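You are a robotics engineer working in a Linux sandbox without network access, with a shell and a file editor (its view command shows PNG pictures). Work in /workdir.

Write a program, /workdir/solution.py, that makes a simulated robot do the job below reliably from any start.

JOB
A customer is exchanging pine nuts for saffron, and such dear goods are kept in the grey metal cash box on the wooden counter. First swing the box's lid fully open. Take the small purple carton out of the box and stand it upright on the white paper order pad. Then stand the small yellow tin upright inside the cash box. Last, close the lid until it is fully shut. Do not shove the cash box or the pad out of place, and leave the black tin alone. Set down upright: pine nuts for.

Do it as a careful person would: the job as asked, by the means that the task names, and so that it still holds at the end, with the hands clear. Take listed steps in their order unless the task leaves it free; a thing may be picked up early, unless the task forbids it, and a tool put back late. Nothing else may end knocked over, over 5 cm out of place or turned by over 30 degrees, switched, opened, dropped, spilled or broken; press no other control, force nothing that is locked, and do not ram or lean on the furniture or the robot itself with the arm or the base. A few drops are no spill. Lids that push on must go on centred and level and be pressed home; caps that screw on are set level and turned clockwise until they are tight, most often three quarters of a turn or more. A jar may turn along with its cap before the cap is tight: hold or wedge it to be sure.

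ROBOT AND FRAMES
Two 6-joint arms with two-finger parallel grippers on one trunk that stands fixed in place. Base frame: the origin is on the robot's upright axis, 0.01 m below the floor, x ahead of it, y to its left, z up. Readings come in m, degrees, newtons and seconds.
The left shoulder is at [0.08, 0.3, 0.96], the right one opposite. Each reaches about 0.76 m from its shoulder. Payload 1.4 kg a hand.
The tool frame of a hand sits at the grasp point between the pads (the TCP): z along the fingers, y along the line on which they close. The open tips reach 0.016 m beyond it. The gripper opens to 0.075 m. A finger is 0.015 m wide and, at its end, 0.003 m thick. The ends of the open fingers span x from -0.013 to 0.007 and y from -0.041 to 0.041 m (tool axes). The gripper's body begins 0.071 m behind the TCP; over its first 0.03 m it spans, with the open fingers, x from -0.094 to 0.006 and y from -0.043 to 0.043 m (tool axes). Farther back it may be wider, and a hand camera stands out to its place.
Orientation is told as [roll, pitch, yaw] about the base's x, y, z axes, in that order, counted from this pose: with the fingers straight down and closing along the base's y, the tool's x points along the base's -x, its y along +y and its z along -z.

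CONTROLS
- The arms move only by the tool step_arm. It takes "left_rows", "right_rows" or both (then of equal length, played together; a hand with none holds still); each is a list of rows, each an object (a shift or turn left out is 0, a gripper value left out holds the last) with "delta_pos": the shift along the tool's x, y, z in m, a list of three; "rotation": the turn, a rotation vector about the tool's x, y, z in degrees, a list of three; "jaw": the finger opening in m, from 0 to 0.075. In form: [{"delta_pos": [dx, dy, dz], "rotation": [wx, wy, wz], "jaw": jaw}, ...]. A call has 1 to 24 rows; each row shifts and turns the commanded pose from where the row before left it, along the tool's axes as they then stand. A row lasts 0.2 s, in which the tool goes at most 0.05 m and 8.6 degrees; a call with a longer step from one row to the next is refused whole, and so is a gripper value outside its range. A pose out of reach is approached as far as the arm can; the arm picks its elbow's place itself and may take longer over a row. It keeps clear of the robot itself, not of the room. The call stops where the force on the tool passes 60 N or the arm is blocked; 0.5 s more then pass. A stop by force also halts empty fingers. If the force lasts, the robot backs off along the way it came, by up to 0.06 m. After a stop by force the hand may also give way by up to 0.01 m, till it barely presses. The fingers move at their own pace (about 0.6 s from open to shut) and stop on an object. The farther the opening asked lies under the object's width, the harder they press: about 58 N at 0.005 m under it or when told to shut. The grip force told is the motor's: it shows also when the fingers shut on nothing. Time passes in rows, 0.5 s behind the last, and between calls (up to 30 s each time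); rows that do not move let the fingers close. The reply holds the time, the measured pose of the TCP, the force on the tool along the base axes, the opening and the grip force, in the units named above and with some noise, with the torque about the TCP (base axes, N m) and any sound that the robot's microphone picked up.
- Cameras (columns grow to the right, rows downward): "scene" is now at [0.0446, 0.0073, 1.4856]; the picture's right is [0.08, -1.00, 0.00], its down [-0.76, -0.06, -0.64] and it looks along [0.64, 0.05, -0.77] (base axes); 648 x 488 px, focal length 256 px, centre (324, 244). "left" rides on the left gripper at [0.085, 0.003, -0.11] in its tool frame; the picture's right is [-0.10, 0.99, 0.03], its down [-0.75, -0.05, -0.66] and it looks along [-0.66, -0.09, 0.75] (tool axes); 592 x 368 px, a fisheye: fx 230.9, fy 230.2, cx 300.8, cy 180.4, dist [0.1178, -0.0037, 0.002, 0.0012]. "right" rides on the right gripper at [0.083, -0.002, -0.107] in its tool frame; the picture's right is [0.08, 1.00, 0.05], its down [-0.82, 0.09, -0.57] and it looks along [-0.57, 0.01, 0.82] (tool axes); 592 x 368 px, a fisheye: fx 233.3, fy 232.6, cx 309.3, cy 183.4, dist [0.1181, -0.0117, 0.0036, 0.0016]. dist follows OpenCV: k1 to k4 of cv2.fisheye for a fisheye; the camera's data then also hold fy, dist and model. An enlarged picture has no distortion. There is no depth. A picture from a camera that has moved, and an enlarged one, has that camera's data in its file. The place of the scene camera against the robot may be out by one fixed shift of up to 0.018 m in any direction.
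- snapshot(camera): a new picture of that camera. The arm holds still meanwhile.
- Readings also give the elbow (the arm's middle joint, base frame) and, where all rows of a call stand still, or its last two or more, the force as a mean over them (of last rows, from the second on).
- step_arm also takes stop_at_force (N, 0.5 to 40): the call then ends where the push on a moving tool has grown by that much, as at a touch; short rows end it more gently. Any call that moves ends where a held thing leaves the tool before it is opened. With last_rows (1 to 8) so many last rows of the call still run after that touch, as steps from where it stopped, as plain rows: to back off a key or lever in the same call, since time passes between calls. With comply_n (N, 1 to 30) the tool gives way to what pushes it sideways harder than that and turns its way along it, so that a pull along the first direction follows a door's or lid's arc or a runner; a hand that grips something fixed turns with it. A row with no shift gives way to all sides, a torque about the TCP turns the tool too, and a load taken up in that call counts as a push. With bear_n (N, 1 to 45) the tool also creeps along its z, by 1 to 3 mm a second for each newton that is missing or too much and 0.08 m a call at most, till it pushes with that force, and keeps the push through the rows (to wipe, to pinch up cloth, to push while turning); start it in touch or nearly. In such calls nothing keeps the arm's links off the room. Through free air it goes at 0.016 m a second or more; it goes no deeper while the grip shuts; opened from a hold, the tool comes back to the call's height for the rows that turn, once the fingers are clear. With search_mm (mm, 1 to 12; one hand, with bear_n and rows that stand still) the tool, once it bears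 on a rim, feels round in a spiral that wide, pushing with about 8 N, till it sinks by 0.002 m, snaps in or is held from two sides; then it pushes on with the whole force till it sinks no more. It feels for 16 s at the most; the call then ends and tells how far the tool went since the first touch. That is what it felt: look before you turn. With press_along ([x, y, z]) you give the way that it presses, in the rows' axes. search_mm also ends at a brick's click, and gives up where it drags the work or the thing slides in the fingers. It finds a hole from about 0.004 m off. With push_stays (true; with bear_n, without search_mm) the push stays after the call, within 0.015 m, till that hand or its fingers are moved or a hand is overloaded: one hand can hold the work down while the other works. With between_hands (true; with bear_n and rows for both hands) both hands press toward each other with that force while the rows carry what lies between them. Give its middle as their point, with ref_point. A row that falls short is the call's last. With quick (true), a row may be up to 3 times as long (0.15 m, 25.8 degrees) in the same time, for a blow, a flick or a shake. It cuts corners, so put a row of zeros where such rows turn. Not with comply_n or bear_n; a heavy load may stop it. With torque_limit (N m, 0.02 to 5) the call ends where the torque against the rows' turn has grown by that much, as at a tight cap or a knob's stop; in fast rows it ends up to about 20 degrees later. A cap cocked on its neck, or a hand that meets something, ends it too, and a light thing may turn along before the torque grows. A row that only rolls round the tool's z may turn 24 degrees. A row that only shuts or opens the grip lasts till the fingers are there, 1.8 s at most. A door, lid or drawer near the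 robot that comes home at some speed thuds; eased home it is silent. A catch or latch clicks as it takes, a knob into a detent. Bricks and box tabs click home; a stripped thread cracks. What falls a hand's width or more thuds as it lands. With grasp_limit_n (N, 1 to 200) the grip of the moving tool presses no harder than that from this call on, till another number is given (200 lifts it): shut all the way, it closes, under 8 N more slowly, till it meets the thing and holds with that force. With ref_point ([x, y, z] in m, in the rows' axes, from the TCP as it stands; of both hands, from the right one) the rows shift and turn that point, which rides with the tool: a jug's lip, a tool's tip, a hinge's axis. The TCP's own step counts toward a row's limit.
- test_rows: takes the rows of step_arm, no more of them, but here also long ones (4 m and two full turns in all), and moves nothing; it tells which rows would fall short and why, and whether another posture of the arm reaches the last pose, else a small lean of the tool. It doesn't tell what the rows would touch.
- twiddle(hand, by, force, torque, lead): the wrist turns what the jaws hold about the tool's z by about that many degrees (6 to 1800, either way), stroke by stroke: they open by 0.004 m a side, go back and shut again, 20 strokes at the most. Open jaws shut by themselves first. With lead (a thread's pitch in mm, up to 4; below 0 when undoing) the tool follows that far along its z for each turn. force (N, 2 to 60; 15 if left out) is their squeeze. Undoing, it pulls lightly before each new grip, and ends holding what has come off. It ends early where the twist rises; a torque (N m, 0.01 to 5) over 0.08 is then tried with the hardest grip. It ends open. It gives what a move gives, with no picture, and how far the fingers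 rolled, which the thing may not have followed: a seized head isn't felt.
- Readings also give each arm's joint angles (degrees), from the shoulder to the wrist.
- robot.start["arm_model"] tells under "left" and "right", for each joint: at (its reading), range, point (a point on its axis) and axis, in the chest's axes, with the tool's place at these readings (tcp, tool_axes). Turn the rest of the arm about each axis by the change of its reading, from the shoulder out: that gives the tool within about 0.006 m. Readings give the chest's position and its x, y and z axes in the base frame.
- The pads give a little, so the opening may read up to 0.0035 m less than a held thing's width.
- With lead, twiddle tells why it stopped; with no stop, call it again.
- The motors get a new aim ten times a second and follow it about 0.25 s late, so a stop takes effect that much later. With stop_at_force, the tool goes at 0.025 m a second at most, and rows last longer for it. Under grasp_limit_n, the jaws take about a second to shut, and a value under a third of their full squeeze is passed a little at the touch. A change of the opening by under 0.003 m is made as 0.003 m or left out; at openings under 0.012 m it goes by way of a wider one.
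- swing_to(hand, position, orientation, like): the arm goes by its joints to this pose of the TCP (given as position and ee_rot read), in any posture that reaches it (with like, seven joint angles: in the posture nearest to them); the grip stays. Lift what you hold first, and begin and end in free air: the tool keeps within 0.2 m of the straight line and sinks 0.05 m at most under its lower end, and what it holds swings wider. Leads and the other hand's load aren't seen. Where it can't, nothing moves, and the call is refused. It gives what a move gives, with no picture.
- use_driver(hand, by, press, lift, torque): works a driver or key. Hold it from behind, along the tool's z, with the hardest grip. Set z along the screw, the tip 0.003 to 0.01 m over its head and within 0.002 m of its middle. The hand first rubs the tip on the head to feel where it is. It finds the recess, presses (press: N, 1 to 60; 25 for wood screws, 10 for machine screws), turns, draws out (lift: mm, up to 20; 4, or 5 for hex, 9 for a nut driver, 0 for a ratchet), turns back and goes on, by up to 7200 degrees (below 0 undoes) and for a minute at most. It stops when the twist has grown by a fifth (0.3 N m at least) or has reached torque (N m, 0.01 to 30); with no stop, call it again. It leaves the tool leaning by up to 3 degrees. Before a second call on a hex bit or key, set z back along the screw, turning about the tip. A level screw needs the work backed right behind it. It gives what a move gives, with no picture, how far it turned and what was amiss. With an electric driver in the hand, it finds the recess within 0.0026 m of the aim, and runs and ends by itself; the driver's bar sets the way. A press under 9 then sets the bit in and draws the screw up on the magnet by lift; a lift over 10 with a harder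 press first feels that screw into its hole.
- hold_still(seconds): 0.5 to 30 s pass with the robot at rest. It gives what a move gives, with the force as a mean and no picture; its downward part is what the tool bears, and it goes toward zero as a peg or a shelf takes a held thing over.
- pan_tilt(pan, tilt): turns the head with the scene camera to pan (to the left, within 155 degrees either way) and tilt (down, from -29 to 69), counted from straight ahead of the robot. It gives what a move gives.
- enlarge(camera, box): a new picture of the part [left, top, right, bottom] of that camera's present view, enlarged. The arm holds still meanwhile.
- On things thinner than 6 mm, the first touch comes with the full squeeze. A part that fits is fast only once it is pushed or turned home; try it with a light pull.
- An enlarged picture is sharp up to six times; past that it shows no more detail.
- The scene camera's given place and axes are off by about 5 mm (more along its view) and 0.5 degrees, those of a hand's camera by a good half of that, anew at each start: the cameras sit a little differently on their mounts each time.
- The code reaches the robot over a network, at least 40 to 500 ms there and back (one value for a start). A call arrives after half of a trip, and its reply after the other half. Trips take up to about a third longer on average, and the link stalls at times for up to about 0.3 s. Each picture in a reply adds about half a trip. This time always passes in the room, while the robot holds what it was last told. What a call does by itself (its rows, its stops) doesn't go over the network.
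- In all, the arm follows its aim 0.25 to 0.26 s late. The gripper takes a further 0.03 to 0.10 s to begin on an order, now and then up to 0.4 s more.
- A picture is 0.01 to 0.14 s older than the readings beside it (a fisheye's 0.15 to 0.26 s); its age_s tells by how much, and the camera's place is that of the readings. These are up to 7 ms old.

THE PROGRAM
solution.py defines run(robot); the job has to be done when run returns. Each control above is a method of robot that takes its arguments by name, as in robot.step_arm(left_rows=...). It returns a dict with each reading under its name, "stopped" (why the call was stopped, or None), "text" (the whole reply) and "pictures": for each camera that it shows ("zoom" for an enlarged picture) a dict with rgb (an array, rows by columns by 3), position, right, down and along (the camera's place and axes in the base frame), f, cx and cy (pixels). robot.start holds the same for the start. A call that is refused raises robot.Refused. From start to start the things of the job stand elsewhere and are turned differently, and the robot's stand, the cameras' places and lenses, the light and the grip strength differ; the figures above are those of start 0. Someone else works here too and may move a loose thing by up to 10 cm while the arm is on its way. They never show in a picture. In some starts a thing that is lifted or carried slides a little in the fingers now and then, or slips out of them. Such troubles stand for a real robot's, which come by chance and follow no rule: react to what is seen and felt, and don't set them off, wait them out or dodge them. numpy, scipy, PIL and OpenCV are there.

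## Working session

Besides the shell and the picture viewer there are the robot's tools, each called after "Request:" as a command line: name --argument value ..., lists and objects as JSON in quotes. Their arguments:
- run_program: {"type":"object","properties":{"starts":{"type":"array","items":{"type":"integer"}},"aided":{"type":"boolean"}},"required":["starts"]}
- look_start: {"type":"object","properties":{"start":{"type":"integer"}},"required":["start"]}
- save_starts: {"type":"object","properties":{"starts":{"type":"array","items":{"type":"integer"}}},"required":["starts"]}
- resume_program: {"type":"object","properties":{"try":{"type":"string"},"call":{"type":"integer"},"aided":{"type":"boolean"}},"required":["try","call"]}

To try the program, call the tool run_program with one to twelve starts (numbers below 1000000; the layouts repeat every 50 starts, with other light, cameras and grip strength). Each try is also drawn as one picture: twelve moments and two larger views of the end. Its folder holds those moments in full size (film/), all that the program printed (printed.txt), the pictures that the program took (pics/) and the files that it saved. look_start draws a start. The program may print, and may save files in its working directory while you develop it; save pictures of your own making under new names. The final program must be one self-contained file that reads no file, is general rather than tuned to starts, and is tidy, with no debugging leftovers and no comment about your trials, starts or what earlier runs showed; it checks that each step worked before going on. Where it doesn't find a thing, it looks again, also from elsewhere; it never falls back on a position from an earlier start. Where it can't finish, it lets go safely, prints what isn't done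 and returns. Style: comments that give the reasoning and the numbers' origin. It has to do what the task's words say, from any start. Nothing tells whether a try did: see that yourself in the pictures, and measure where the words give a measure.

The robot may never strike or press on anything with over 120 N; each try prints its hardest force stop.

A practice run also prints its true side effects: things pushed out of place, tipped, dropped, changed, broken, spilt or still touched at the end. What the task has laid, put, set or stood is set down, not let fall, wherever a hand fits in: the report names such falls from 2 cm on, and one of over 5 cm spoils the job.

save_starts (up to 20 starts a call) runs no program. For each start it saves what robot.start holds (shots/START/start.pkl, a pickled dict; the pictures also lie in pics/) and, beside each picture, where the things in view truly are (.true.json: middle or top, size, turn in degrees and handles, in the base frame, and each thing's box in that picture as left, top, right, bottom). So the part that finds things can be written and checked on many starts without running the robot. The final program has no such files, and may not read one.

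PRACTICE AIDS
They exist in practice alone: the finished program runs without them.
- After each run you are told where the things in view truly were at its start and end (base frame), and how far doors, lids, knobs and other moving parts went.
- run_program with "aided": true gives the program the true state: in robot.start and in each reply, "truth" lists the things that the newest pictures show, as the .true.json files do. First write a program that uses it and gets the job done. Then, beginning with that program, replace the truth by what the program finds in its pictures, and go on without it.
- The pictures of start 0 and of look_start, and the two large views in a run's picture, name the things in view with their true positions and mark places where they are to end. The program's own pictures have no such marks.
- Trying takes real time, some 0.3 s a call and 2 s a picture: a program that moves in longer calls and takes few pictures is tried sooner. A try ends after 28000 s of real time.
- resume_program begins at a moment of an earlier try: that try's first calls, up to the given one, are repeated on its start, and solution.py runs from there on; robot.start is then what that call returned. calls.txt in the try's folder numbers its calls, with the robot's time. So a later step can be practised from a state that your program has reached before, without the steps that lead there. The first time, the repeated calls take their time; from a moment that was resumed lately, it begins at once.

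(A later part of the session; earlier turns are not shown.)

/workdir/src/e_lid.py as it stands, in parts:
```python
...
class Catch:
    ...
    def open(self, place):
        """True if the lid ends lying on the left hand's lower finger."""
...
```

Request:
run_program --starts '[222,223,225,226,227,228,229,230,231,232,234,235]' --aided true

```text
start 222: the program ran to its end; ended at 817 s after 560 calls; force stops 0; side effects: none; picture: runs/115_start222/film.png
truly, at the start (base frame, m): cash box lid middle [0.563, 0.092, 0.969], turned to -0.0 degrees (shut 0.0, open 105.0); saffron carton middle [0.547, 0.089, 0.933], turned 101.0 degrees; order pad middle [0.657, -0.248, 0.902], turned -132.0 degrees; pine nut tin middle [0.437, -0.071, 0.927], turned 42.0 degrees; pepper tin middle [0.459, -0.312, 0.927], turned 49.0 degrees; cash box middle [0.565, 0.092, 0.923], turned -79.0 degrees; cash register void key middle [0.686, -0.391, 1.067], slid to -0.0 (shut 0.0, open 0.004); cash register drawer release key middle [0.689, -0.443, 1.067], slid to -0.0 (shut 0.0, open 0.004)
truly, at the end (base frame, m): cash box lid middle [0.569, 0.086, 0.969], turned to -0.0 degrees (shut 0.0, open 105.0); saffron carton middle [0.661, -0.246, 0.937], turned -105.0 degrees; order pad middle [0.657, -0.248, 0.902], turned -132.0 degrees; pine nut tin middle [0.562, 0.081, 0.931], turned 101.0 degrees; cash box top [0.571, 0.087, 0.902], turned -77.0 degrees; pepper tin middle [0.459, -0.312, 0.927], turned 49.0 degrees; cash register void key middle [0.686, -0.391, 1.067], slid to -0.0 (shut 0.0, open 0.004); cash register drawer release key middle [0.689, -0.443, 1.067], slid to -0.0 (shut 0.0, open 0.004); cash register total key middle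 [0.694, -0.547, 1.067], slid to -0.0 (shut 0.0, open 0.004)
truly, parts that move: cash box lid turns from 0 (shut) to 105 (open) degrees: -0 at the start, -0 to 105 on the way, -0 at the end; cash register void key slides from 0 (shut) to 4 (open) mm: -0 at the start, -0 to -0 on the way, -0 at the end; cash register drawer release key slides from 0 (shut) to 4 (open) mm: -0 at the start, -0 to -0 on the way, -0 at the end; cash register total key slides from 0 (shut) to 4 (open) mm: -0 at the start, -0 to -0 on the way, -0 at the end; cash register bag key slides from 0 (shut) to 4 (open) mm: -0 at the start, -0 to -0 on the way, -0 at the end; cash register granita key slides from 0 (shut) to 4 (open) mm: -0 at the start, -0 to -0 on the way, -0 at the end; cash register juice key slides from 0 (shut) to 4 (open) mm: -0 at the start, -0 to -0 on the way, -0 at the end; cash register wine key slides from 0 (shut) to 4 (open) mm: -0 at the start, -0 to -0 on the way, -0 at the end
Done.

start 223: the program ran to its end; ended at 736 s after 515 calls; force stops 0; side effects: none; picture: runs/115_start223/film.png
truly, at the start (base frame, m): cash box lid middle [0.556, -0.031, 0.97], turned to -0.0 degrees (shut 0.0, open 105.0); saffron carton middle [0.538, -0.03, 0.926], turned 86.0 degrees; order pad middle [0.598, -0.269, 0.896], turned 47.0 degrees; pine nut tin middle [0.403, -0.152, 0.923], turned 101.0 degrees; pepper tin middle [0.401, -0.416, 0.923], turned 60.0 degrees; cash box middle [0.559, -0.031, 0.919], turned -94.0 degrees; cash register void key middle [0.626, -0.463, 1.061], slid to -0.0 (shut 0.0, open 0.004); cash register drawer release key middle [0.625, -0.515, 1.061], slid to -0.0 (shut 0.0, open 0.004); cash register bag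 key middle [0.676, -0.464, 1.061], slid to -0.0 (shut 0.0, open 0.004)
truly, at the end (base frame, m): cash box lid middle [0.556, -0.032, 0.97], turned to -0.0 degrees (shut 0.0, open 105.0); saffron carton middle [0.585, -0.27, 0.93], turned -180.0 degrees; order pad middle [0.598, -0.269, 0.896], turned 47.0 degrees; pine nut tin middle [0.555, -0.037, 0.927], turned 89.0 degrees; pepper tin middle [0.401, -0.416, 0.923], turned 60.0 degrees; cash register void key middle [0.626, -0.463, 1.061], slid to -0.0 (shut 0.0, open 0.004); cash register drawer release key middle [0.625, -0.515, 1.061], slid to -0.0 (shut 0.0, open 0.004); cash register total key middle [0.622, -0.619, 1.061], slid to -0.0 (shut 0.0, open 0.004); cash register bag key middle [0.676, -0.464, 1.061], slid to -0.0 (shut 0.0, open 0.004); cash register juice key middle [0.675, -0.516, 1.061], slid to -0.0 (shut 0.0, open 0.004); cash register chestnuts key middle [0.673, -0.568, 1.061], slid to -0.0 (shut 0.0, open 0.004); cash register drawer middle [0.63, -0.613, 0.927], slid to 0.0 (shut 0.0, open 0.24); cash register parsley key middle [0.672, -0.62, 1.061], slid to -0.0 (shut 0.0, open 0.004); cash register granita key middle [0.726, -0.466, 1.061], slid to -0.0 (shut 0.0, open 0.004)
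truly, parts that move: cash box lid turns from 0 (shut) to 105 (open) degrees: -0 at the start, -0 to 105 on the way, -0 at the end; cash register void key slides from 0 (shut) to 4 (open) mm: -0 at the start, -0 to -0 on the way, -0 at the end; cash register drawer release key slides from 0 (shut) to 4 (open) mm: -0 at the start, -0 to -0 on the way, -0 at the end; cash register bag key slides from 0 (shut) to 4 (open) mm: -0 at the start, -0 to -0 on the way, -0 at the end; cash register juice key slides from 0 (shut) to 4 (open) mm: -0 at the start, -0 to -0 on the way, -0 at the end; cash register total key slides from 0 (shut) to 4 (open) mm: -0 at the start, -0 to -0 on the way, -0 at the end; cash register chestnuts key slides from 0 (shut) to 4 (open) mm: -0 at the start, -0 to -0 on the way, -0 at the end; cash register drawer slides from 0 (shut) to 240 (open) mm: 0 at the start, 0 to 0 on the way, 0 at the end
Done.

start 225: the program ran to its end; ended at 434 s after 358 calls; force stops 0; side effects: none; picture: runs/115_start225/film.png
truly, at the start (base frame, m): cash box lid middle [0.561, 0.026, 0.967], turned to -0.0 degrees (shut 0.0, open 105.0); saffron carton middle [0.544, 0.024, 0.925], turned 96.0 degrees; order pad middle [0.568, -0.233, 0.897], turned -38.0 degrees; pine nut tin middle [0.433, -0.224, 0.922], turned -81.0 degrees; pepper tin middle [0.405, -0.352, 0.922], turned 116.0 degrees; cash box middle [0.563, 0.026, 0.918], turned -84.0 degrees; cash register void key middle [0.634, -0.413, 1.061], slid to -0.0 (shut 0.0, open 0.004); cash register drawer release key middle [0.633, -0.465, 1.061], slid to -0.0 (shut 0.0, open 0.004)
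truly, at the end (base frame, m): cash box lid middle [0.571, 0.018, 0.967], turned to -0.0 degrees (shut 0.0, open 105.0); saffron carton middle [0.57, -0.236, 0.929], turned 46.0 degrees; order pad middle [0.571, -0.233, 0.897], turned -38.0 degrees; pine nut tin middle [0.576, 0.022, 0.926], turned -73.0 degrees; pepper tin middle [0.405, -0.352, 0.922], turned 116.0 degrees; cash register void key middle [0.634, -0.413, 1.061], slid to -0.0 (shut 0.0, open 0.004); cash register drawer release key middle [0.633, -0.465, 1.061], slid to -0.0 (shut 0.0, open 0.004); cash register total key middle [0.632, -0.569, 1.061], slid to -0.0 (shut 0.0, open 0.004); cash register bag key middle [0.684, -0.414, 1.061], slid to -0.0 (shut 0.0, open 0.004); cash register juice key middle [0.683, -0.466, 1.061], slid to -0.0 (shut 0.0, open 0.004); cash register chestnuts key middle [0.682, -0.518, 1.061], slid to -0.0 (shut 0.0, open 0.004); cash register parsley key middle [0.682, -0.57, 1.061], slid to -0.0 (shut 0.0, open 0.004); cash register drawer middle [0.64, -0.563, 0.927], slid to 0.0 (shut 0.0, open 0.24)
truly, parts that move: cash box lid turns from 0 (shut) to 105 (open) degrees: -0 at the start, -0 to 105 on the way, -0 at the end; cash register void key slides from 0 (shut) to 4 (open) mm: -0 at the start, -0 to -0 on the way, -0 at the end; cash register drawer release key slides from 0 (shut) to 4 (open) mm: -0 at the start, -0 to -0 on the way, -0 at the end; cash register bag key slides from 0 (shut) to 4 (open) mm: -0 at the start, -0 to -0 on the way, -0 at the end; cash register total key slides from 0 (shut) to 4 (open) mm: -0 at the start, -0 to -0 on the way, -0 at the end; cash register juice key slides from 0 (shut) to 4 (open) mm: -0 at the start, -0 to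 -0 on the way, -0 at the end; cash register chestnuts key slides from 0 (shut) to 4 (open) mm: -0 at the start, -0 to -0 on the way, -0 at the end; cash register parsley key slides from 0 (shut) to 4 (open) mm: -0 at the start, -0 to -0 on the way, -0 at the end
Done.

start 226: the program ran to its end; ended at 562 s after 414 calls; force stops 0; side effects: none; picture: runs/115_start226/film.png
truly, at the start (base frame, m): cash box lid middle [0.58, 0.147, 0.963], turned to -0.0 degrees (shut 0.0, open 105.0); saffron carton middle [0.563, 0.147, 0.924], turned 88.0 degrees; order pad middle [0.715, -0.14, 0.894], turned -93.0 degrees; pine nut tin middle [0.464, -0.125, 0.921], turned -171.0 degrees; pepper tin middle [0.484, -0.253, 0.921], turned 128.0 degrees; cash box middle [0.582, 0.146, 0.915], turned -92.0 degrees
truly, at the end (base frame, m): cash box lid middle [0.58, 0.146, 0.963], turned to -0.0 degrees (shut 0.0, open 105.0); saffron carton middle [0.698, -0.144, 0.928], turned 14.0 degrees; order pad middle [0.715, -0.14, 0.894], turned -93.0 degrees; pine nut tin middle [0.583, 0.14, 0.925], turned -144.0 degrees; cash box top [0.582, 0.146, 0.894], turned -91.0 degrees; pepper tin middle [0.484, -0.253, 0.921], turned 128.0 degrees
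truly, parts that move: cash box lid turns from 0 (shut) to 105 (open) degrees: -0 at the start, -0 to 105 on the way, -0 at the end; cash register void key slides from 0 (shut) to 4 (open) mm: -0 at the start, -0 to -0 on the way, -0 at the end; cash register drawer release key slides from 0 (shut) to 4 (open) mm: -0 at the start, -0 to -0 on the way, -0 at the end; cash register bag key slides from 0 (shut) to 4 (open) mm: -0 at the start, -0 to -0 on the way, -0 at the end; cash register granita key slides from 0 (shut) to 4 (open) mm: -0 at the start, -0 to -0 on the way, -0 at the end; cash register juice key slides from 0 (shut) to 4 (open) mm: -0 at the start, -0 to -0 on the way, -0 at the end; cash register wine key slides from 0 (shut) to 4 (open) mm: -0 at the start, -0 to -0 on the way, -0 at the end; cash register chestnuts key slides from 0 (shut) to 4 (open) mm: -0 at the start, -0 to -0 on the way, -0 at the end
Done.

start 227: the program ran to its end; ended at 424 s after 355 calls; force stops 0; side effects: none; picture: runs/115_start227/film.png
truly, at the start (base frame, m): cash box lid middle [0.509, -0.084, 0.98], turned to -0.0 degrees (shut 0.0, open 105.0); saffron carton middle [0.493, -0.086, 0.942], turned 94.0 degrees; order pad middle [0.573, -0.356, 0.913], turned -16.0 degrees; pine nut tin middle [0.367, -0.18, 0.937], turned 105.0 degrees; cash box top [0.511, -0.084, 0.912], turned -86.0 degrees; pepper tin middle [0.34, -0.464, 0.937], turned 81.0 degrees; cash register void key middle [0.585, -0.497, 1.077], slid to -0.0 (shut 0.0, open 0.004); cash register drawer release key middle [0.579, -0.548, 1.077], slid to -0.0 (shut 0.0, open 0.004); cash register total key middle [0.568, -0.652, 1.077], slid to -0.0 (shut 0.0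, open 0.004); cash register drawer middle [0.577, -0.647, 0.943], slid to 0.0 (shut 0.0, open 0.24); cash register bag key middle [0.635, -0.502, 1.077], slid to -0.0 (shut 0.0, open 0.004); cash register juice key middle [0.629, -0.554, 1.077], slid to -0.0 (shut 0.0, open 0.004); cash register chestnuts key middle [0.624, -0.605, 1.077], slid to -0.0 (shut 0.0, open 0.004); cash register parsley key middle [0.618, -0.657, 1.077], slid to -0.0 (shut 0.0, open 0.004); cash box middle [0.511, -0.084, 0.933], turned -86.0 degrees
truly, at the end (base frame, m): cash box lid middle [0.506, -0.085, 0.98], turned to -0.0 degrees (shut 0.0, open 105.0); saffron carton middle [0.572, -0.348, 0.946], turned 75.0 degrees; order pad middle [0.573, -0.356, 0.913], turned -16.0 degrees; pine nut tin middle [0.508, -0.083, 0.941], turned 123.0 degrees; pepper tin middle [0.34, -0.464, 0.937], turned 81.0 degrees; cash register void key middle [0.585, -0.497, 1.077], slid to -0.0 (shut 0.0, open 0.004); cash register drawer release key middle [0.579, -0.548, 1.077], slid to -0.0 (shut 0.0, open 0.004); cash register bag key middle [0.635, -0.502, 1.077], slid to -0.0 (shut 0.0, open 0.004); cash register total key middle [0.568, -0.652, 1.077], slid to -0.0 (shut 0.0, open 0.004); cash register juice key middle [0.629, -0.554, 1.077], slid to -0.0 (shut 0.0, open 0.004); cash register chestnuts key middle [0.624, -0.605, 1.077], slid to -0.0 (shut 0.0, open 0.004); cash register drawer middle [0.577, -0.647, 0.943], slid to 0.0 (shut 0.0, open 0.24); cash register parsley key middle [0.618, -0.657, 1.077], slid to -0.0 (shut 0.0, open 0.004); cash register granita key middle [0.684, -0.507, 1.077], slid to -0.0 (shut 0.0, open 0.004); cash register wine key middle [0.679, -0.559,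 1.077], slid to -0.0 (shut 0.0, open 0.004); cash register oil key middle [0.673, -0.611, 1.077], slid to -0.0 (shut 0.0, open 0.004)
truly, parts that move: cash box lid turns from 0 (shut) to 105 (open) degrees: -0 at the start, -0 to 105 on the way, -0 at the end; cash register void key slides from 0 (shut) to 4 (open) mm: -0 at the start, -0 to -0 on the way, -0 at the end; cash register drawer release key slides from 0 (shut) to 4 (open) mm: -0 at the start, -0 to -0 on the way, -0 at the end; cash register total key slides from 0 (shut) to 4 (open) mm: -0 at the start, -0 to -0 on the way, -0 at the end; cash register drawer slides from 0 (shut) to 240 (open) mm: 0 at the start, 0 to 0 on the way, 0 at the end; cash register bag key slides from 0 (shut) to 4 (open) mm: -0 at the start, -0 to -0 on the way, -0 at the end; cash register juice key slides from 0 (shut) to 4 (open) mm: -0 at the start, -0 to -0 on the way, -0 at the end; cash register chestnuts key slides from 0 (shut) to 4 (open) mm: -0 at the start, -0 to -0 on the way, -0 at the end
Done.

start 228: the program ran to its end; ended at 488 s after 358 calls; force stops 0; side effects: none; picture: runs/115_start228/film.png
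truly, at the start (base frame, m): cash box lid middle [0.557, 0.035, 0.976], turned to -0.0 degrees (shut 0.0, open 105.0); saffron carton middle [0.539, 0.033, 0.933], turned 96.0 degrees; order pad middle [0.576, -0.222, 0.904], turned 34.0 degrees; pine nut tin middle [0.429, -0.102, 0.931], turned 152.0 degrees; pepper tin middle [0.403, -0.337, 0.931], turned 131.0 degrees; cash box middle [0.559, 0.035, 0.927], turned -84.0 degrees; cash register void key middle [0.634, -0.398, 1.069], slid to -0.0 (shut 0.0, open 0.004); cash register drawer release key middle [0.633, -0.45, 1.069], slid to -0.0 (shut 0.0, open 0.004)
truly, at the end (base frame, m): cash box lid middle [0.554, 0.033, 0.976], turned to -0.0 degrees (shut 0.0, open 105.0); saffron carton middle [0.583, -0.223, 0.937], turned 103.0 degrees; order pad middle [0.576, -0.222, 0.904], turned 34.0 degrees; pine nut tin middle [0.553, 0.042, 0.935], turned 153.0 degrees; pepper tin middle [0.403, -0.337, 0.931], turned 131.0 degrees; cash register drawer release key middle [0.633, -0.45, 1.069], slid to -0.0 (shut 0.0, open 0.004); cash register void key middle [0.634, -0.398, 1.069], slid to -0.0 (shut 0.0, open 0.004); cash register total key middle [0.629, -0.554, 1.069], slid to -0.0 (shut 0.0, open 0.004); cash register juice key middle [0.683, -0.451, 1.069], slid to -0.0 (shut 0.0, open 0.004); cash register bag key middle [0.684, -0.4, 1.069], slid to -0.0 (shut 0.0, open 0.004); cash register chestnuts key middle [0.681, -0.503, 1.069], slid to -0.0 (shut 0.0, open 0.004); cash register drawer middle [0.638, -0.548, 0.935], slid to 0.0 (shut 0.0, open 0.24); cash register parsley key middle [0.679, -0.555, 1.069], slid to -0.0 (shut 0.0, open 0.004)
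truly, parts that move: cash box lid turns from 0 (shut) to 105 (open) degrees: -0 at the start, -0 to 105 on the way, -0 at the end; cash register void key slides from 0 (shut) to 4 (open) mm: -0 at the start, -0 to -0 on the way, -0 at the end; cash register drawer release key slides from 0 (shut) to 4 (open) mm: -0 at the start, -0 to -0 on the way, -0 at the end; cash register bag key slides from 0 (shut) to 4 (open) mm: -0 at the start, -0 to -0 on the way, -0 at the end; cash register juice key slides from 0 (shut) to 4 (open) mm: -0 at the start, -0 to -0 on the way, -0 at the end; cash register total key slides from 0 (shut) to 4 (open) mm: -0 at the start, -0 to -0 on the way, -0 at the end; cash register chestnuts key slides from 0 (shut) to 4 (open) mm: -0 at the start, -0 to -0 on the way, -0 at the end; cash register drawer slides from 0 (shut) to 240 (open) mm: 0 at the start, 0 to 0 on the way, 0 at the end
Done.

start 229: the program ran to its end; ended at 978 s after 768 calls; force stops 0; side effects: none; picture: runs/115_start229/film.png
truly, at the start (base frame, m): cash box lid middle [0.661, 0.1, 0.983], turned to -0.0 degrees (shut 0.0, open 105.0); saffron carton middle [0.642, 0.097, 0.934], turned 98.0 degrees; order pad middle [0.701, -0.21, 0.905], turned 107.0 degrees; pine nut tin middle [0.512, 0.019, 0.932], turned 47.0 degrees; pepper tin middle [0.493, -0.274, 0.932], turned 136.0 degrees; cash box middle [0.664, 0.101, 0.929], turned -82.0 degrees; cash register void key middle [0.703, -0.373, 1.07], slid to -0.0 (shut 0.0, open 0.004); cash register drawer middle [0.694, -0.523, 0.935], slid to 0.0 (shut 0.0, open 0.24); cash register drawer release key middle [0.697, -0.425, 1.07], slid to -0.0 (shut 0.0, open 0.004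)
truly, at the end (base frame, m): cash box lid middle [0.664, 0.103, 0.983], turned to -0.0 degrees (shut 0.0, open 105.0); saffron carton middle [0.683, -0.211, 0.938], turned 0.0 degrees; order pad middle [0.701, -0.21, 0.905], turned 107.0 degrees; pine nut tin middle [0.649, 0.036, 0.936], turned -48.0 degrees; pepper tin middle [0.493, -0.274, 0.932], turned 136.0 degrees; cash register total key middle [0.685, -0.528, 1.07], slid to -0.0 (shut 0.0, open 0.004); cash register drawer release key middle [0.697, -0.425, 1.07], slid to -0.0 (shut 0.0, open 0.004); cash register void key middle [0.703, -0.373, 1.07], slid to -0.0 (shut 0.0, open 0.004)
truly, parts that move: cash box lid turns from 0 (shut) to 105 (open) degrees: -0 at the start, -0 to 105 on the way, -0 at the end; cash register void key slides from 0 (shut) to 4 (open) mm: -0 at the start, -0 to -0 on the way, -0 at the end; cash register drawer slides from 0 (shut) to 240 (open) mm: 0 at the start, 0 to 0 on the way, 0 at the end; cash register drawer release key slides from 0 (shut) to 4 (open) mm: -0 at the start, -0 to -0 on the way, -0 at the end; cash register total key slides from 0 (shut) to 4 (open) mm: -0 at the start, -0 to -0 on the way, -0 at the end; cash register bag key slides from 0 (shut) to 4 (open) mm: -0 at the start, -0 to -0 on the way, -0 at the end; cash register granita key slides from 0 (shut) to 4 (open) mm: -0 at the start, -0 to -0 on the way, -0 at the end; cash register juice key slides from 0 (shut) to 4 (open) mm: -0 at the start, -0 to -0 on the way, -0 at the end
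Done.

start 230: the program ran to its end; ended at 393 s after 317 calls; force stops 0; side effects: none; picture: runs/115_start230/film.png
truly, at the start (base frame, m): cash box lid middle [0.542, 0.127, 0.972], turned to -0.0 degrees (shut 0.0, open 105.0); saffron carton middle [0.526, 0.133, 0.933], turned 69.0 degrees; order pad middle [0.659, -0.1, 0.904], turned 99.0 degrees; pine nut tin middle [0.464, -0.083, 0.93], turned -166.0 degrees; pepper tin middle [0.398, -0.256, 0.93], turned 103.0 degrees; cash box middle [0.544, 0.126, 0.925], turned -111.0 degrees; cash register drawer middle [0.648, -0.425, 0.935], slid to 0.0 (shut 0.0, open 0.24); cash register total key middle [0.64, -0.431, 1.069], slid to -0.0 (shut 0.0, open 0.004); cash register drawer release key middle [0.645, -0.327, 1.069], slid to -0.0 (shut 0.0, open 0.004); cash register void key middle [0.648, -0.275, 1.069], slid to -0.0 (shut 0.0, open 0.004); cash register chestnuts key middle [0.692, -0.381, 1.069], slid to -0.0 (shut 0.0, open 0.004); cash register parsley key middle [0.69, -0.433, 1.069], slid to -0.0 (shut 0.0, open 0.004); cash register juice key middle [0.695, -0.33, 1.069], slid to -0.0 (shut 0.0, open 0.004)
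truly, at the end (base frame, m): cash box lid middle [0.547, 0.117, 0.972], turned to -0.0 degrees (shut 0.0, open 105.0); saffron carton middle [0.653, -0.097, 0.938], turned 29.0 degrees; order pad middle [0.659, -0.1, 0.904], turned 99.0 degrees; pine nut tin middle [0.559, 0.126, 0.934], turned -148.0 degrees; cash box top [0.549, 0.116, 0.904], turned -113.0 degrees; pepper tin middle [0.398, -0.256, 0.93], turned 103.0 degrees; cash register total key middle [0.64, -0.431, 1.069], slid to -0.0 (shut 0.0, open 0.004); cash register drawer release key middle [0.645, -0.327, 1.069], slid to -0.0 (shut 0.0, open 0.004); cash register void key middle [0.648, -0.275, 1.069], slid to -0.0 (shut 0.0, open 0.004); cash register drawer middle [0.648, -0.425, 0.935], slid to 0.0 (shut 0.0, open 0.24); cash register parsley key middle [0.69, -0.433, 1.069], slid to -0.0 (shut 0.0, open 0.004); cash register chestnuts key middle [0.692, -0.381, 1.069], slid to -0.0 (shut 0.0, open 0.004); cash register juice key middle [0.695, -0.33, 1.069], slid to -0.0 (shut 0.0, open 0.004); card terminal clear key middle [0.488, -0.783, 0.954], slid to -0.0 (shut 0.0, open 0.004)
truly, parts that move: cash box lid turns from 0 (shut) to 105 (open) degrees: -0 at the start, -0 to 105 on the way, -0 at the end; cash register drawer slides from 0 (shut) to 240 (open) mm: 0 at the start, 0 to 0 on the way, 0 at the end; cash register total key slides from 0 (shut) to 4 (open) mm: -0 at the start, -0 to -0 on the way, -0 at the end; cash register drawer release key slides from 0 (shut) to 4 (open) mm: -0 at the start, -0 to -0 on the way, -0 at the end; cash register void key slides from 0 (shut) to 4 (open) mm: -0 at the start, -0 to -0 on the way, -0 at the end; cash register chestnuts key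 slides from 0 (shut) to 4 (open) mm: -0 at the start, -0 to -0 on the way, -0 at the end; cash register parsley key slides from 0 (shut) to 4 (open) mm: -0 at the start, -0 to -0 on the way, -0 at the end; cash register juice key slides from 0 (shut) to 4 (open) mm: -0 at the start, -0 to -0 on the way, -0 at the end
Done.

start 231: the program ran to its end; ended at 423 s after 310 calls; force stops 0; side effects: none; picture: runs/115_start231/film.png
truly, at the start (base frame, m): cash box lid middle [0.577, 0.085, 0.986], turned to -0.0 degrees (shut 0.0, open 105.0); saffron carton middle [0.559, 0.089, 0.943], turned 77.0 degrees; order pad middle [0.662, -0.177, 0.914], turned -167.0 degrees; pine nut tin middle [0.484, -0.185, 0.94], turned -163.0 degrees; pepper tin middle [0.458, -0.296, 0.94], turned 63.0 degrees; cash box middle [0.579, 0.085, 0.936], turned -103.0 degrees; cash register void key middle [0.674, -0.353, 1.078], slid to -0.0 (shut 0.0, open 0.004); cash register drawer release key middle [0.674, -0.405, 1.078], slid to -0.0 (shut 0.0, open 0.004); cash register drawer middle [0.684, -0.503, 0.944], slid to 0.0 (shut 0.0, open 0.24)
truly, at the end (base frame, m): cash box lid middle [0.578, 0.081, 0.986], turned to -0.0 degrees (shut 0.0, open 105.0); saffron carton middle [0.658, -0.175, 0.947], turned -30.0 degrees; order pad middle [0.664, -0.176, 0.914], turned -167.0 degrees; pine nut tin middle [0.586, 0.081, 0.944], turned -137.0 degrees; cash box top [0.581, 0.081, 0.914], turned -105.0 degrees; pepper tin middle [0.458, -0.296, 0.94], turned 63.0 degrees; cash register drawer release key middle [0.674, -0.405, 1.078], slid to -0.0 (shut 0.0, open 0.004); cash register void key middle [0.674, -0.353, 1.078], slid to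 -0.0 (shut 0.0, open 0.004); cash register total key middle [0.676, -0.509, 1.078], slid to -0.0 (shut 0.0, open 0.004); cash register drawer middle [0.684, -0.503, 0.944], slid to 0.0 (shut 0.0, open 0.24); cash register juice key middle [0.724, -0.405, 1.078], slid to -0.0 (shut 0.0, open 0.004); cash register chestnuts key middle [0.725, -0.457, 1.078], slid to -0.0 (shut 0.0, open 0.004)
truly, parts that move: cash box lid turns from 0 (shut) to 105 (open) degrees: -0 at the start, -0 to 105 on the way, -0 at the end; cash register void key slides from 0 (shut) to 4 (open) mm: -0 at the start, -0 to -0 on the way, -0 at the end; cash register drawer release key slides from 0 (shut) to 4 (open) mm: -0 at the start, -0 to -0 on the way, -0 at the end; cash register drawer slides from 0 (shut) to 240 (open) mm: 0 at the start, 0 to 0 on the way, 0 at the end; cash register bag key slides from 0 (shut) to 4 (open) mm: -0 at the start, -0 to -0 on the way, -0 at the end; cash register total key slides from 0 (shut) to 4 (open) mm: -0 at the start, -0 to -0 on the way, -0 at the end; cash register juice key slides from 0 (shut) to 4 (open) mm: -0 at the start, -0 to -0 on the way, -0 at the end; cash register chestnuts key slides from 0 (shut) to 4 (open) mm: -0 at the start, -0 to -0 on the way, -0 at the end
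Done.

start 232: the program ran to its end; ended at 391 s after 333 calls; force stops 0; side effects: none; picture: runs/115_start232/film.png
truly, at the start (base frame, m): cash box lid middle [0.579, 0.016, 0.974], turned to -0.0 degrees (shut 0.0, open 105.0); saffron carton middle [0.561, 0.022, 0.927], turned 72.0 degrees; order pad middle [0.59, -0.301, 0.898], turned 13.0 degrees; pine nut tin middle [0.439, -0.144, 0.925], turned 106.0 degrees; pepper tin middle [0.406, -0.359, 0.925], turned 51.0 degrees; cash box middle [0.581, 0.015, 0.922], turned -108.0 degrees; cash register void key middle [0.632, -0.467, 1.062], slid to -0.0 (shut 0.0, open 0.004)
truly, at the end (base frame, m): cash box lid middle [0.581, 0.015, 0.974], turned to -0.0 degrees (shut 0.0, open 105.0); saffron carton middle [0.589, -0.3, 0.931], turned -14.0 degrees; order pad middle [0.59, -0.301, 0.898], turned 13.0 degrees; pine nut tin middle [0.578, 0.014, 0.929], turned 90.0 degrees; cash box top [0.583, 0.014, 0.898], turned -108.0 degrees; pepper tin middle [0.406, -0.359, 0.925], turned 51.0 degrees; cash register void key middle [0.632, -0.467, 1.062], slid to -0.0 (shut 0.0, open 0.004); cash register drawer release key middle [0.627, -0.519, 1.062], slid to -0.0 (shut 0.0, open 0.004); cash register total key middle [0.616, -0.622, 1.062], slid to -0.0 (shut 0.0, open 0.004); cash register bag key middle [0.682, -0.472, 1.062], slid to -0.0 (shut 0.0, open 0.004); cash register juice key middle [0.676, -0.523, 1.062], slid to -0.0 (shut 0.0, open 0.004); cash register chestnuts key middle [0.671, -0.575, 1.062], slid to -0.0 (shut 0.0, open 0.004); cash register drawer middle [0.625, -0.617, 0.928], slid to 0.0 (shut 0.0, open 0.24); cash register parsley key middle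 [0.666, -0.627, 1.062], slid to -0.0 (shut 0.0, open 0.004)
truly, parts that move: cash box lid turns from 0 (shut) to 105 (open) degrees: -0 at the start, -0 to 105 on the way, -0 at the end; cash register void key slides from 0 (shut) to 4 (open) mm: -0 at the start, -0 to -0 on the way, -0 at the end; cash register drawer release key slides from 0 (shut) to 4 (open) mm: -0 at the start, -0 to -0 on the way, -0 at the end; cash register total key slides from 0 (shut) to 4 (open) mm: -0 at the start, -0 to -0 on the way, -0 at the end; cash register bag key slides from 0 (shut) to 4 (open) mm: -0 at the start, -0 to -0 on the way, -0 at the end; cash register juice key slides from 0 (shut) to 4 (open) mm: -0 at the start, -0 to -0 on the way, -0 at the end; cash register chestnuts key slides from 0 (shut) to 4 (open) mm: -0 at the start, -0 to -0 on the way, -0 at the end; cash register drawer slides from 0 (shut) to 240 (open) mm: 0 at the start, 0 to 0 on the way, 0 at the end
Done.

start 234: the program ran to its end; ended at 1172 s after 826 calls; force stops 0; side effects: pinoli tipped; picture: runs/115_start234/film.png
truly, at the start (base frame, m): cash box lid middle [0.534, -0.002, 0.98], turned to -0.0 degrees (shut 0.0, open 105.0); saffron carton middle [0.516, -0.004, 0.934], turned 98.0 degrees; order pad middle [0.634, -0.204, 0.904], turned -11.0 degrees; pine nut tin middle [0.489, -0.273, 0.931], turned -114.0 degrees; pepper tin middle [0.416, -0.392, 0.931], turned 123.0 degrees; cash box middle [0.536, -0.001, 0.928], turned -82.0 degrees; cash register void key middle [0.687, -0.376, 1.068], slid to -0.0 (shut 0.0, open 0.004); cash register drawer release key middle [0.691, -0.428, 1.068], slid to -0.0 (shut 0.0, open 0.004)
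truly, at the end (base frame, m): cash box lid middle [0.672, 0.014, 1.041], turned to 105.0 degrees (shut 0.0, open 105.0); saffron carton middle [0.626, -0.202, 0.938], turned 88.0 degrees; order pad middle [0.634, -0.204, 0.904], turned -11.0 degrees; pine nut tin middle [0.46, -0.159, 0.923], turned -133.0 degrees; cash box top [0.537, -0.003, 0.904], turned -83.0 degrees; pepper tin middle [0.411, -0.402, 0.931], turned 118.0 degrees; cash register void key middle [0.687, -0.376, 1.068], slid to -0.0 (shut 0.0, open 0.004); cash register drawer release key middle [0.691, -0.428, 1.068], slid to -0.0 (shut 0.0, open 0.004); cash register total key middle [0.7, -0.531, 1.068], slid to -0.0 (shut 0.0, open 0.004)
truly, parts that move: cash box lid turns from 0 (shut) to 105 (open) degrees: -0 at the start, -0 to 105 on the way, 105 at the end; cash register void key slides from 0 (shut) to 4 (open) mm: -0 at the start, -0 to -0 on the way, -0 at the end; cash register drawer release key slides from 0 (shut) to 4 (open) mm: -0 at the start, -0 to -0 on the way, -0 at the end; cash register total key slides from 0 (shut) to 4 (open) mm: -0 at the start, -0 to -0 on the way, -0 at the end; cash register bag key slides from 0 (shut) to 4 (open) mm: -0 at the start, -0 to -0 on the way, -0 at the end; cash register juice key slides from 0 (shut) to 4 (open) mm: -0 at the start, -0 to -0 on the way, -0 at the end; cash register granita key slides from 0 (shut) to 4 (open) mm: -0 at the start, -0 to -0 on the way, -0 at the end; cash register wine key slides from 0 (shut) to 4 (open) mm: -0 at the start, -0 to -0 on the way, -0 at the end
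Not done: stand the tin in the box, shut the lid (the yellow tin does not get to its place).

start 235: the program ran to its end; ended at 398 s after 308 calls; force stops 0; side effects: none; picture: runs/115_start235/film.png
truly, at the start (base frame, m): cash box lid middle [0.513, 0.048, 0.967], turned to -0.0 degrees (shut 0.0, open 105.0); saffron carton middle [0.495, 0.049, 0.927], turned 89.0 degrees; order pad middle [0.527, -0.241, 0.896], turned 106.0 degrees; pine nut tin middle [0.352, -0.164, 0.923], turned 141.0 degrees; pepper tin middle [0.361, -0.332, 0.923], turned 61.0 degrees; cash register drawer release key middle [0.571, -0.458, 1.061], slid to -0.0 (shut 0.0, open 0.004); cash register void key middle [0.575, -0.407, 1.061], slid to -0.0 (shut 0.0, open 0.004); cash register total key middle [0.564, -0.562, 1.061], slid to -0.0 (shut 0.0, open 0.004); cash box middle [0.515, 0.048, 0.918], turned -91.0 degrees; cash register drawer middle [0.573, -0.557, 0.927], slid to 0.0 (shut 0.0, open 0.24); cash register juice key middle [0.621, -0.462, 1.061], slid to -0.0 (shut 0.0, open 0.004); cash register chestnuts key middle [0.617, -0.514, 1.061], slid to -0.0 (shut 0.0, open 0.004); cash register bag key middle [0.625, -0.41, 1.061], slid to -0.0 (shut 0.0, open 0.004); cash register parsley key middle [0.614, -0.566, 1.061], slid to -0.0 (shut 0.0, open 0.004); cash register wine key middle [0.671, -0.466, 1.061], slid to -0.0 (shut 0.0, open 0.004); cash register oil key middle [0.667, -0.518, 1.061], slid to -0.0 (shut 0.0, open 0.004)
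truly, at the end (base frame, m): cash box lid middle [0.515, 0.045, 0.967], turned to -0.0 degrees (shut 0.0, open 105.0); saffron carton middle [0.533, -0.226, 0.931], turned -1.0 degrees; order pad middle [0.527, -0.241, 0.896], turned 106.0 degrees; pine nut tin middle [0.516, 0.043, 0.927], turned -159.0 degrees; cash box top [0.518, 0.045, 0.896], turned -93.0 degrees; pepper tin middle [0.361, -0.332, 0.923], turned 61.0 degrees; cash register drawer release key middle [0.571, -0.458, 1.061], slid to -0.0 (shut 0.0, open 0.004); cash register void key middle [0.575, -0.407, 1.061], slid to -0.0 (shut 0.0, open 0.004); cash register total key middle [0.564, -0.562, 1.061], slid to -0.0 (shut 0.0, open 0.004); cash register juice key middle [0.621, -0.462, 1.061], slid to -0.0 (shut 0.0, open 0.004); cash register bag key middle [0.625, -0.41, 1.061], slid to -0.0 (shut 0.0, open 0.004); cash register chestnuts key middle [0.617, -0.514, 1.061], slid to -0.0 (shut 0.0, open 0.004); cash register parsley key middle [0.614, -0.566, 1.061], slid to -0.0 (shut 0.0, open 0.004); cash register drawer middle [0.573, -0.557, 0.927], slid to 0.0 (shut 0.0, open 0.24); cash register wine key middle [0.671, -0.466, 1.061], slid to -0.0 (shut 0.0, open 0.004); cash register granita key middle [0.675, -0.414, 1.061], slid to -0.0 (shut 0.0, open 0.004)
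truly, parts that move: cash box lid turns from 0 (shut) to 105 (open) degrees: -0 at the start, -0 to 105 on the way, -0 at the end; cash register drawer release key slides from 0 (shut) to 4 (open) mm: -0 at the start, -0 to -0 on the way, -0 at the end; cash register void key slides from 0 (shut) to 4 (open) mm: -0 at the start, -0 to -0 on the way, -0 at the end; cash register total key slides from 0 (shut) to 4 (open) mm: -0 at the start, -0 to -0 on the way, -0 at the end; cash register drawer slides from 0 (shut) to 240 (open) mm: 0 at the start, 0 to 0 on the way, 0 at the end; cash register juice key slides from 0 (shut) to 4 (open) mm: -0 at the start, -0 to -0 on the way, -0 at the end; cash register chestnuts key slides from 0 (shut) to 4 (open) mm: -0 at the start, -0 to -0 on the way, -0 at the end; cash register bag key slides from 0 (shut) to 4 (open) mm: -0 at the start, -0 to -0 on the way, -0 at the end
Done.
```

```bash
cd /workdir && cp -r src old/src_114 && python dev/sum.py 115 | cut -c1-200
```

```text
115_start222 box 8 pad 0 black 0 | carton off 4 margin 12 t0 | lids 1 lips 1 nails 1 pull ['12'] plans 7 pinch 1 press 0 slip 1 thud 0 bow 0 range 8 | Done.
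115_start223 box 1 pad 0 black 0 | carton off 13 margin 1 t0 | lids 1 lips 1 nails 1 pull ['12'] plans 7 pinch 1 press 0 slip 2 thud 0 bow 0 range 2 | Done.
115_start225 box 13 pad 3 black 0 | carton off 3 margin 9 t0 | lids 1 lips 1 nails 1 pull ['12'] plans 3 pinch 1 press 0 slip 0 thud 0 bow 0 range 0 | Done.
115_start226 box 0 pad 0 black 0 | carton off 17 margin -8 t0 | lids 1 lips 1 nails 1 pull ['12'] plans 4 pinch 1 press 0 slip 1 thud 1 bow 0 range 0 | Done.
115_start227 box 3 pad 0 black 0 | carton off 8 margin 5 t0 | lids 1 lips 1 nails 1 pull ['12'] plans 3 pinch 1 press 0 slip 0 thud 0 bow 0 range 0 | Done.
115_start228 box 3 pad 0 black 0 | carton off 7 margin 5 t0 | lids 1 lips 1 nails 1 pull ['12'] plans 3 pinch 1 press 0 slip 0 thud 0 bow 0 range 0 | Done.
115_start229 box 4 pad 0 black 0 | carton off 18 margin -7 t0 | lids 1 lips 1 nails 1 pull ['12'] plans 10 pinch 1 press 0 slip 1 thud 0 bow 0 range 2 | Done.
115_start230 box 11 pad 0 black 0 | carton off 7 margin 4 t0 | lids 1 lips 1 nails 1 pull ['12'] plans 2 pinch 1 press 0 slip 0 thud 0 bow 0 range 0 | Done.
115_start231 box 4 pad 2 black 0 | carton off 6 margin 9 t0 | lids 1 lips 1 nails 1 pull ['20'] plans 2 pinch 1 press 0 slip 0 thud 0 bow 0 range 0 | Done.
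115_start232 box 2 pad 0 black 0 | carton off 1 margin 14 t0 | lids 1 lips 1 nails 1 pull ['12'] plans 2 pinch 1 press 0 slip 0 thud 0 bow 0 range 0 | Done.
115_start234 box 2 pad 0 black 11 | carton off 8 margin 9 t0 | lids 1 lips 1 nails 1 pull ['12'] plans 13 pinch 0 press 0 slip 4 thud 0 bow 0 range 12 | he lid (the yellow tin does not get to its plac
115_start235 box 4 pad 0 black 0 | carton off 16 margin -3 t0 | lids 1 lips 1 nails 1 pull ['16'] plans 2 pinch 1 press 0 slip 0 thud 0 bow 0 range 0 | Done.
```

```bash
cd /workdir && grep -E ' plan |gripped|!! st|held up|hang|see yellow|released' runs/115_start234/log.txt | sed 's/|| lid 105.0 box [-0-9,]* y[-0-9]* t0//; s/  */ /g; s/np.float64(\([-0-9]*\)[.0-9e-]*)/\1/; s/; the commanded.*one \[\]//; s/held up \[[^]]*\]/held up/; s/see yellow tin/tin/' | awk -F'[# ]' '$2>225' | cut -c1-150
```

```text
#244 gripped 0.046 0.0479 tin [0.489, -0.272, 0.931] t0 y-114
#245 !! stopped in row 13 (right hand): the held thing left the tool tin [0.555, -0.268, 0.924] t90 y-84
#250 tin [ 0.557 -0.268 0.9 ] 4.252 1.045 (0, 90, 0) score 0.925 
#251 plan 201.8 ('right', 0.0481) [ 56.9 -26.7 92.6 4.3 50. ] [51.2 -6. 93. 90. 50. ] 
#275 gripped 0.0478 0.0481 tin [0.554, -0.266, 0.924] t90 y-83
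#279 hang 0 [-0.5 -4.9 1.8] [12.5 0. ] 
#298 held up tin [0.514, -0.063, 0.928] t90 y6
#300 released tin [0.51, -0.064, 0.928] t90 y6
#306 tin [ 0.511 -0.063 0.9 ] 96.36 1.029 (0, 90, 0) score 0.9583 
#307 plan 89.88 ('right', 0.0612) [51.4 -5.4 92.5 6.4 32. ] [ 50.7 -25.3 92.5 30. 25. ] 
#315 tin [ 0.511 -0.063 0.9 ] 96.1 1.03 (0, 90, 0) score 0.9667 
#316 plan 95.07 ('right', 0.0613) [51.4 -5.4 92.5 6.1 45. ] [ 50.7 -25.3 92.5 30. 25. ] 
#338 held up tin [0.509, -0.063, 0.928] t90 y2
#359 gripped 0.065 0.0613 tin [0.589, -0.061, 0.927] t90 y175
#363 hang 0 [21.4 6.3 -6.1] [86.7 85.8] tin [0.534, -0.272, 1.045] t86 y-144
#380 held up tin [0.584, -0.246, 0.93] t84 y-145
#382 released tin [0.489, -0.325, 0.924] t90 y-140
#388 tin [ 0.452 -0.357 0.9 ] 132.6 1.049 (0, 90, 0) score 0.925 
#389 plan 102.9 ('right', 0.0483) [ 44.9 -35.4 92.6 -47.4 50. ] [ 47.3 -18.6 94. -105. -40. ] 
#413 gripped 0.0463 0.0483 tin [0.452, -0.354, 0.923] t90 y-136
#414 !! stopped in row 14 (right hand): the held thing left the tool tin [0.459, -0.362, 0.924] t90 y-143
#419 tin [ 0.46 -0.363 0.9 ] 127.9 1.051 (0, 90, 0) score 0.925 
#420 plan 74.56 ('right', 0.0484) [ 45.8 -36. 92.6 -52.1 50. ] [ 50.9 -22.2 94.1 -105. -40. ] 
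#443 gripped 0.0471 0.0484 tin [0.463, -0.359, 0.924] t90 y-142
#444 !! stopped in row 9 (right hand): the held thing left the tool tin [0.527, -0.376, 0.924] t90 y-161
#449 tin [ 0.468 -0.399 0.9 ] 111.3 1.035 (0, 90, 0) score 0.7417 tin [0.466, -0.398, 0.924] t90 y19
#450 plan 66.29 ('right', 0.0476) [ 46.7 -39.6 92.6 111.3 -40. ] [53.1 0. 94.4 15. 50. ] 
#465 held up 
#477 held up 
#491 held up 
#505 held up 
#512 tin [ 0.468 -0.399 0.9 ] 111.2 1.036 (0, 90, 0) score 0.7333 
#513 plan 79.24 ('right', 0.0476) [ 46.7 -39.5 92.6 111.2 -40. ] [53.1 0. 94.4 15. 50. ] 
#528 held up 
#538 held up 
#549 held up 
#562 held up 
#569 tin [ 0.468 -0.399 0.9 ] 111.3 1.034 (0, 90, 0) score 0.7333 
#570 plan 103.6 ('right', 0.0615) [ 46.9 -39. 92.6 21.3 18. ] [ 50.5 -25.4 92.6 45. 25. ] 
#586 held up tin [0.469, -0.398, 0.925] t87 y163
#598 held up tin [0.464, -0.4, 0.925] t87 y36
#611 held up tin [0.465, -0.4, 0.925] t88 y35
#631 gripped 0.0619 0.0615 tin [0.459, -0.395, 0.923] t90 y18
#635 hang 0 [-0.5 8.9 -2.9] [100. 100.] 
#653 held up tin [0.496, -0.261, 0.924] t91 y47
#655 released tin [0.509, -0.247, 0.924] t90 y-132
#661 tin [ 0.511 -0.246 0.9 ] 138.3 1.047 (0, 90, 0) score 0.9083 
#662 plan 58.2 ('right', 0.0482) [ 50.8 -24.3 92.6 -41.7 45. ] [ 43.7 -18.6 94. -105. -45. ] 
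#687 gripped 0.0473 0.0482 tin [0.512, -0.243, 0.924] t90 y-133
#688 !! stopped in row 11 (right hand): the held thing left the tool tin [0.518, -0.258, 0.924] t90 y-56
#693 tin [ 0.486 -0.209 0.9 ] 33.93 1.034 (0, 90, 0) score 0.9417 tin [0.485, -0.209, 0.924] t90 y124
#694 plan 105.3 ('right', 0.0615) [ 49.4 -20.8 92.6 -56.1 40. ] [ 47.1 -28.9 92.6 30. 25. ] 
#716 gripped 0 0.0615 
#723 tin [ 0.462 -0.176 0.9 ] 33.58 1.042 (0, 90, 0) score 0.9167 
#724 plan 159.5 ('right', 0.062) [ 47.1 -17.5 92.6 -56.4 32. ] [ 50.5 -25.4 92.6 45. 25. ] 
#746 held up tin [0.463, -0.173, 0.923] t90 y-80
#764 held up tin [0.463, -0.162, 0.923] t90 y-96
#790 held up tin [0.462, -0.159, 0.923] t90 y-131
#813 held up 
```

```bash
cd /workdir && cat > dev/t54.py <<'EOF'
import glob,re,collections
G=collections.OrderedDict()
for f in sorted(glob.glob('runs/0[789]*/log.txt')+glob.glob('runs/1*/log.txt')):
    n=f[5:8]; g=G.setdefault(n,[0,0,[]]); g[0]+=1; last=None
    for l in open(f):
        m=re.match(r'#(\d+) gripped ([\d.]+) ([\d.]+)',l)
        if m and abs(float(m[2])-float(m[3]))<0.009: g[1]+=1; last=int(m[1]); w=float(m[3])
        m=re.match(r'#(\d+) !! stopped in row (\d+).*held thing',l)
        if m and last: g[2].append(f"{f.split('start')[1].split('/')[0]}{'T' if .04<w<.055 else 'C'}+{int(m[1])-last}r{m[2]}")
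for n,g in G.items():
    if g[0]>2: print(n,g[0],'runs',g[1],'lifts',*g[2])
EOF
python dev/t54.py
```

```text
070 3 runs 0 lifts
075 4 runs 0 lifts
077 3 runs 0 lifts
080 3 runs 0 lifts
084 3 runs 0 lifts
085 4 runs 11 lifts 64T+2r5
086 8 runs 28 lifts
089 4 runs 13 lifts 52T+1r12 97T+1r12 97T+8r1
092 8 runs 14 lifts 110T+1r8
094 8 runs 18 lifts 119C+1r8
095 8 runs 18 lifts 122T+2r8 123T+1r12
096 8 runs 21 lifts
097 8 runs 16 lifts
099 8 runs 16 lifts 139T+36r5
100 6 runs 21 lifts 160T+2r9 160T+1r9
110 10 runs 25 lifts 202C+1r11 211C+1r10
112 6 runs 15 lifts 210C+1r16 210C+1r10
114 8 runs 16 lifts
115 12 runs 49 lifts 222C+1r14 223C+1r9 223C+1r10 226C+1r14 229T+1r13 234T+1r13 234T+1r14 234T+1r9 234T+1r11
```

```bash
cd /workdir/dev && cat t37.py | cut -c1-260; grep -l 'from t37' *.py
```

```text
from see import *
import glob,time
say=lambda *a:None
exec(open('/workdir/src/c_arm.py').read()+open('/workdir/src/f_carry.py').read())
class R0: start=pickle.load(open('/workdir/shots/0/start.pkl','rb'))
def scene(r):
    o=pickle.load(open(r+'/out.pkl','rb')); j=json.load(open(r+'/pics/007_scene.json')); j=j.get('camera',j) if isinstance(j.get('camera'),dict) else j
    v=View({**j,'rgb':cv2.imread(r+'/pics/007_scene.png')[:,:,::-1]}); F={}
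    for e in o[::-1]:
        if e['tag'] in('order pad','cash box','yellow tin'): F[e['thing'][0]]=globals()[e['thing'][0]](*e['thing'][1:])
    return v,F['Box'],F['Pad'],F['Tin']
def after(thing,take,put):
    A=hand_axes(*put.stance[3:])@hand_axes(*take.stance[3:]).T@thing.axes; top=A[:,2]
    lie=UPRIGHT if top[2]>.9 else ON_HEAD if top[2]<-.9 else ON_SIDE if abs(A[2,1])>.9 and type(thing) is Carton else ON_FACE
    h=heading_of(A[:,0]) if abs(top[2])>.9 else heading_of(top)-90*(lie==ON_SIDE)
    return type(thing)([*(put.stance[:2]-0.004*level(put.stance[3])[:2]+rng.normal(0,.004,2)),COUNTER],h+rng.normal(0,2),thing.scale,lie)
rng=np.random.default_rng(0)
def legs(v,box,pad,tin,thing,other,goals,ok):
    out=[]; arms=[Arm(R0,'left'),Arm(R0,'right')]
    for _ in range(6):
        if thing.lie==UPRIGHT and ok(thing): break
        t0=time.time(); room=Room(v,box,[box.cloud(105),other.points()],[pad.points(),thing.points(),tin.points()])
        stops=[*room.free_spots,*(box.at(grid((-0.01, -0.03), (-0.04, -0.065), [0.004])) if type(thing) is Carton else [])]
        c,take,put=room.plan(arms,thing,goals,stops)
        if take is None or take.cost+put.cost>150: out.append(f'FAIL {c:.0f}'); break
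        thing=after(thing,take,put); out.append(f"{take.arm.side[0]}{take.cost+put.cost:.0f}/{c:.0f} t{take.stance[4]:.0f}>{put.stance[4]:.0f} ({thing.foot[0]*100:.0f},{thing.foot[1]*100:.0f}) {time.time()-t0:.0f}s")
    return ' | '.join(out)
def one(r):
    v,box,pad,tin=scene(r); box=box.moved(0.01*level(box.heading)); c=Carton(box.at((-0.021,0,0)),box.heading,0.96); n=-level(heading_of(pad.foot-[.06,-.3,0]))
    G=[pad.foot+pad.height*UP+b*n for b in(0,.01,.02)],lambda t:pad.covers(t.foot,.018); H=box.at(grid((-0.005,-0.025),(0,-0.03,-0.06),[0.004])),lambda t:box.covers(t.foot,.015)
    if sys.argv[2]=='up': return r[-2:]+' '+legs(v,box,pad,tin,c,tin,*G)
    g=np.random.default_rng(int(r[-2:])+int(sys.argv[2])); out=[]
    for K,lie in((Tin,ON_FACE),(Tin,ON_FACE),(Carton,[ON_FACE,ON_FACE,ON_SIDE,ON_HEAD][g.integers(4)])):
        a,b=(tin.foot,box.foot) if K is Tin else (c.foot,pad.foot); other=Carton(pad.foot,0) if K is Tin else tin
        while 1:
            t=K(a+(b-a)*g.random()+[*g.normal(0,.02,2),0],g.uniform(-180,180),0.96,lie)
            if (box.covers(t.points(),0.006) or not any(box.covers(p,-0.006) for p in t.points())) and np.linalg.norm(t.foot-other.foot)>0.07: break
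        out.append(f"{r[-2:]} {K.__name__} {lie} ({t.foot[0]*100:.0f},{t.foot[1]*100:.0f}) h{t.heading:.0f} {'IN' if box.covers(t.foot) else ''}: "+legs(v,box,pad,tin,t,other,*(H if K is Tin else G)))
    return '\n'.join(out)
if __name__=='__main__':
    from multiprocessing import Pool
    for l in Pool(2).imap(one,sorted(glob.glob('/workdir/runs/'+sys.argv[1]+'*'))): print(l,flush=True)
t38.py
t41.py
t44.py
t45.py
t47.py
t48.py
```

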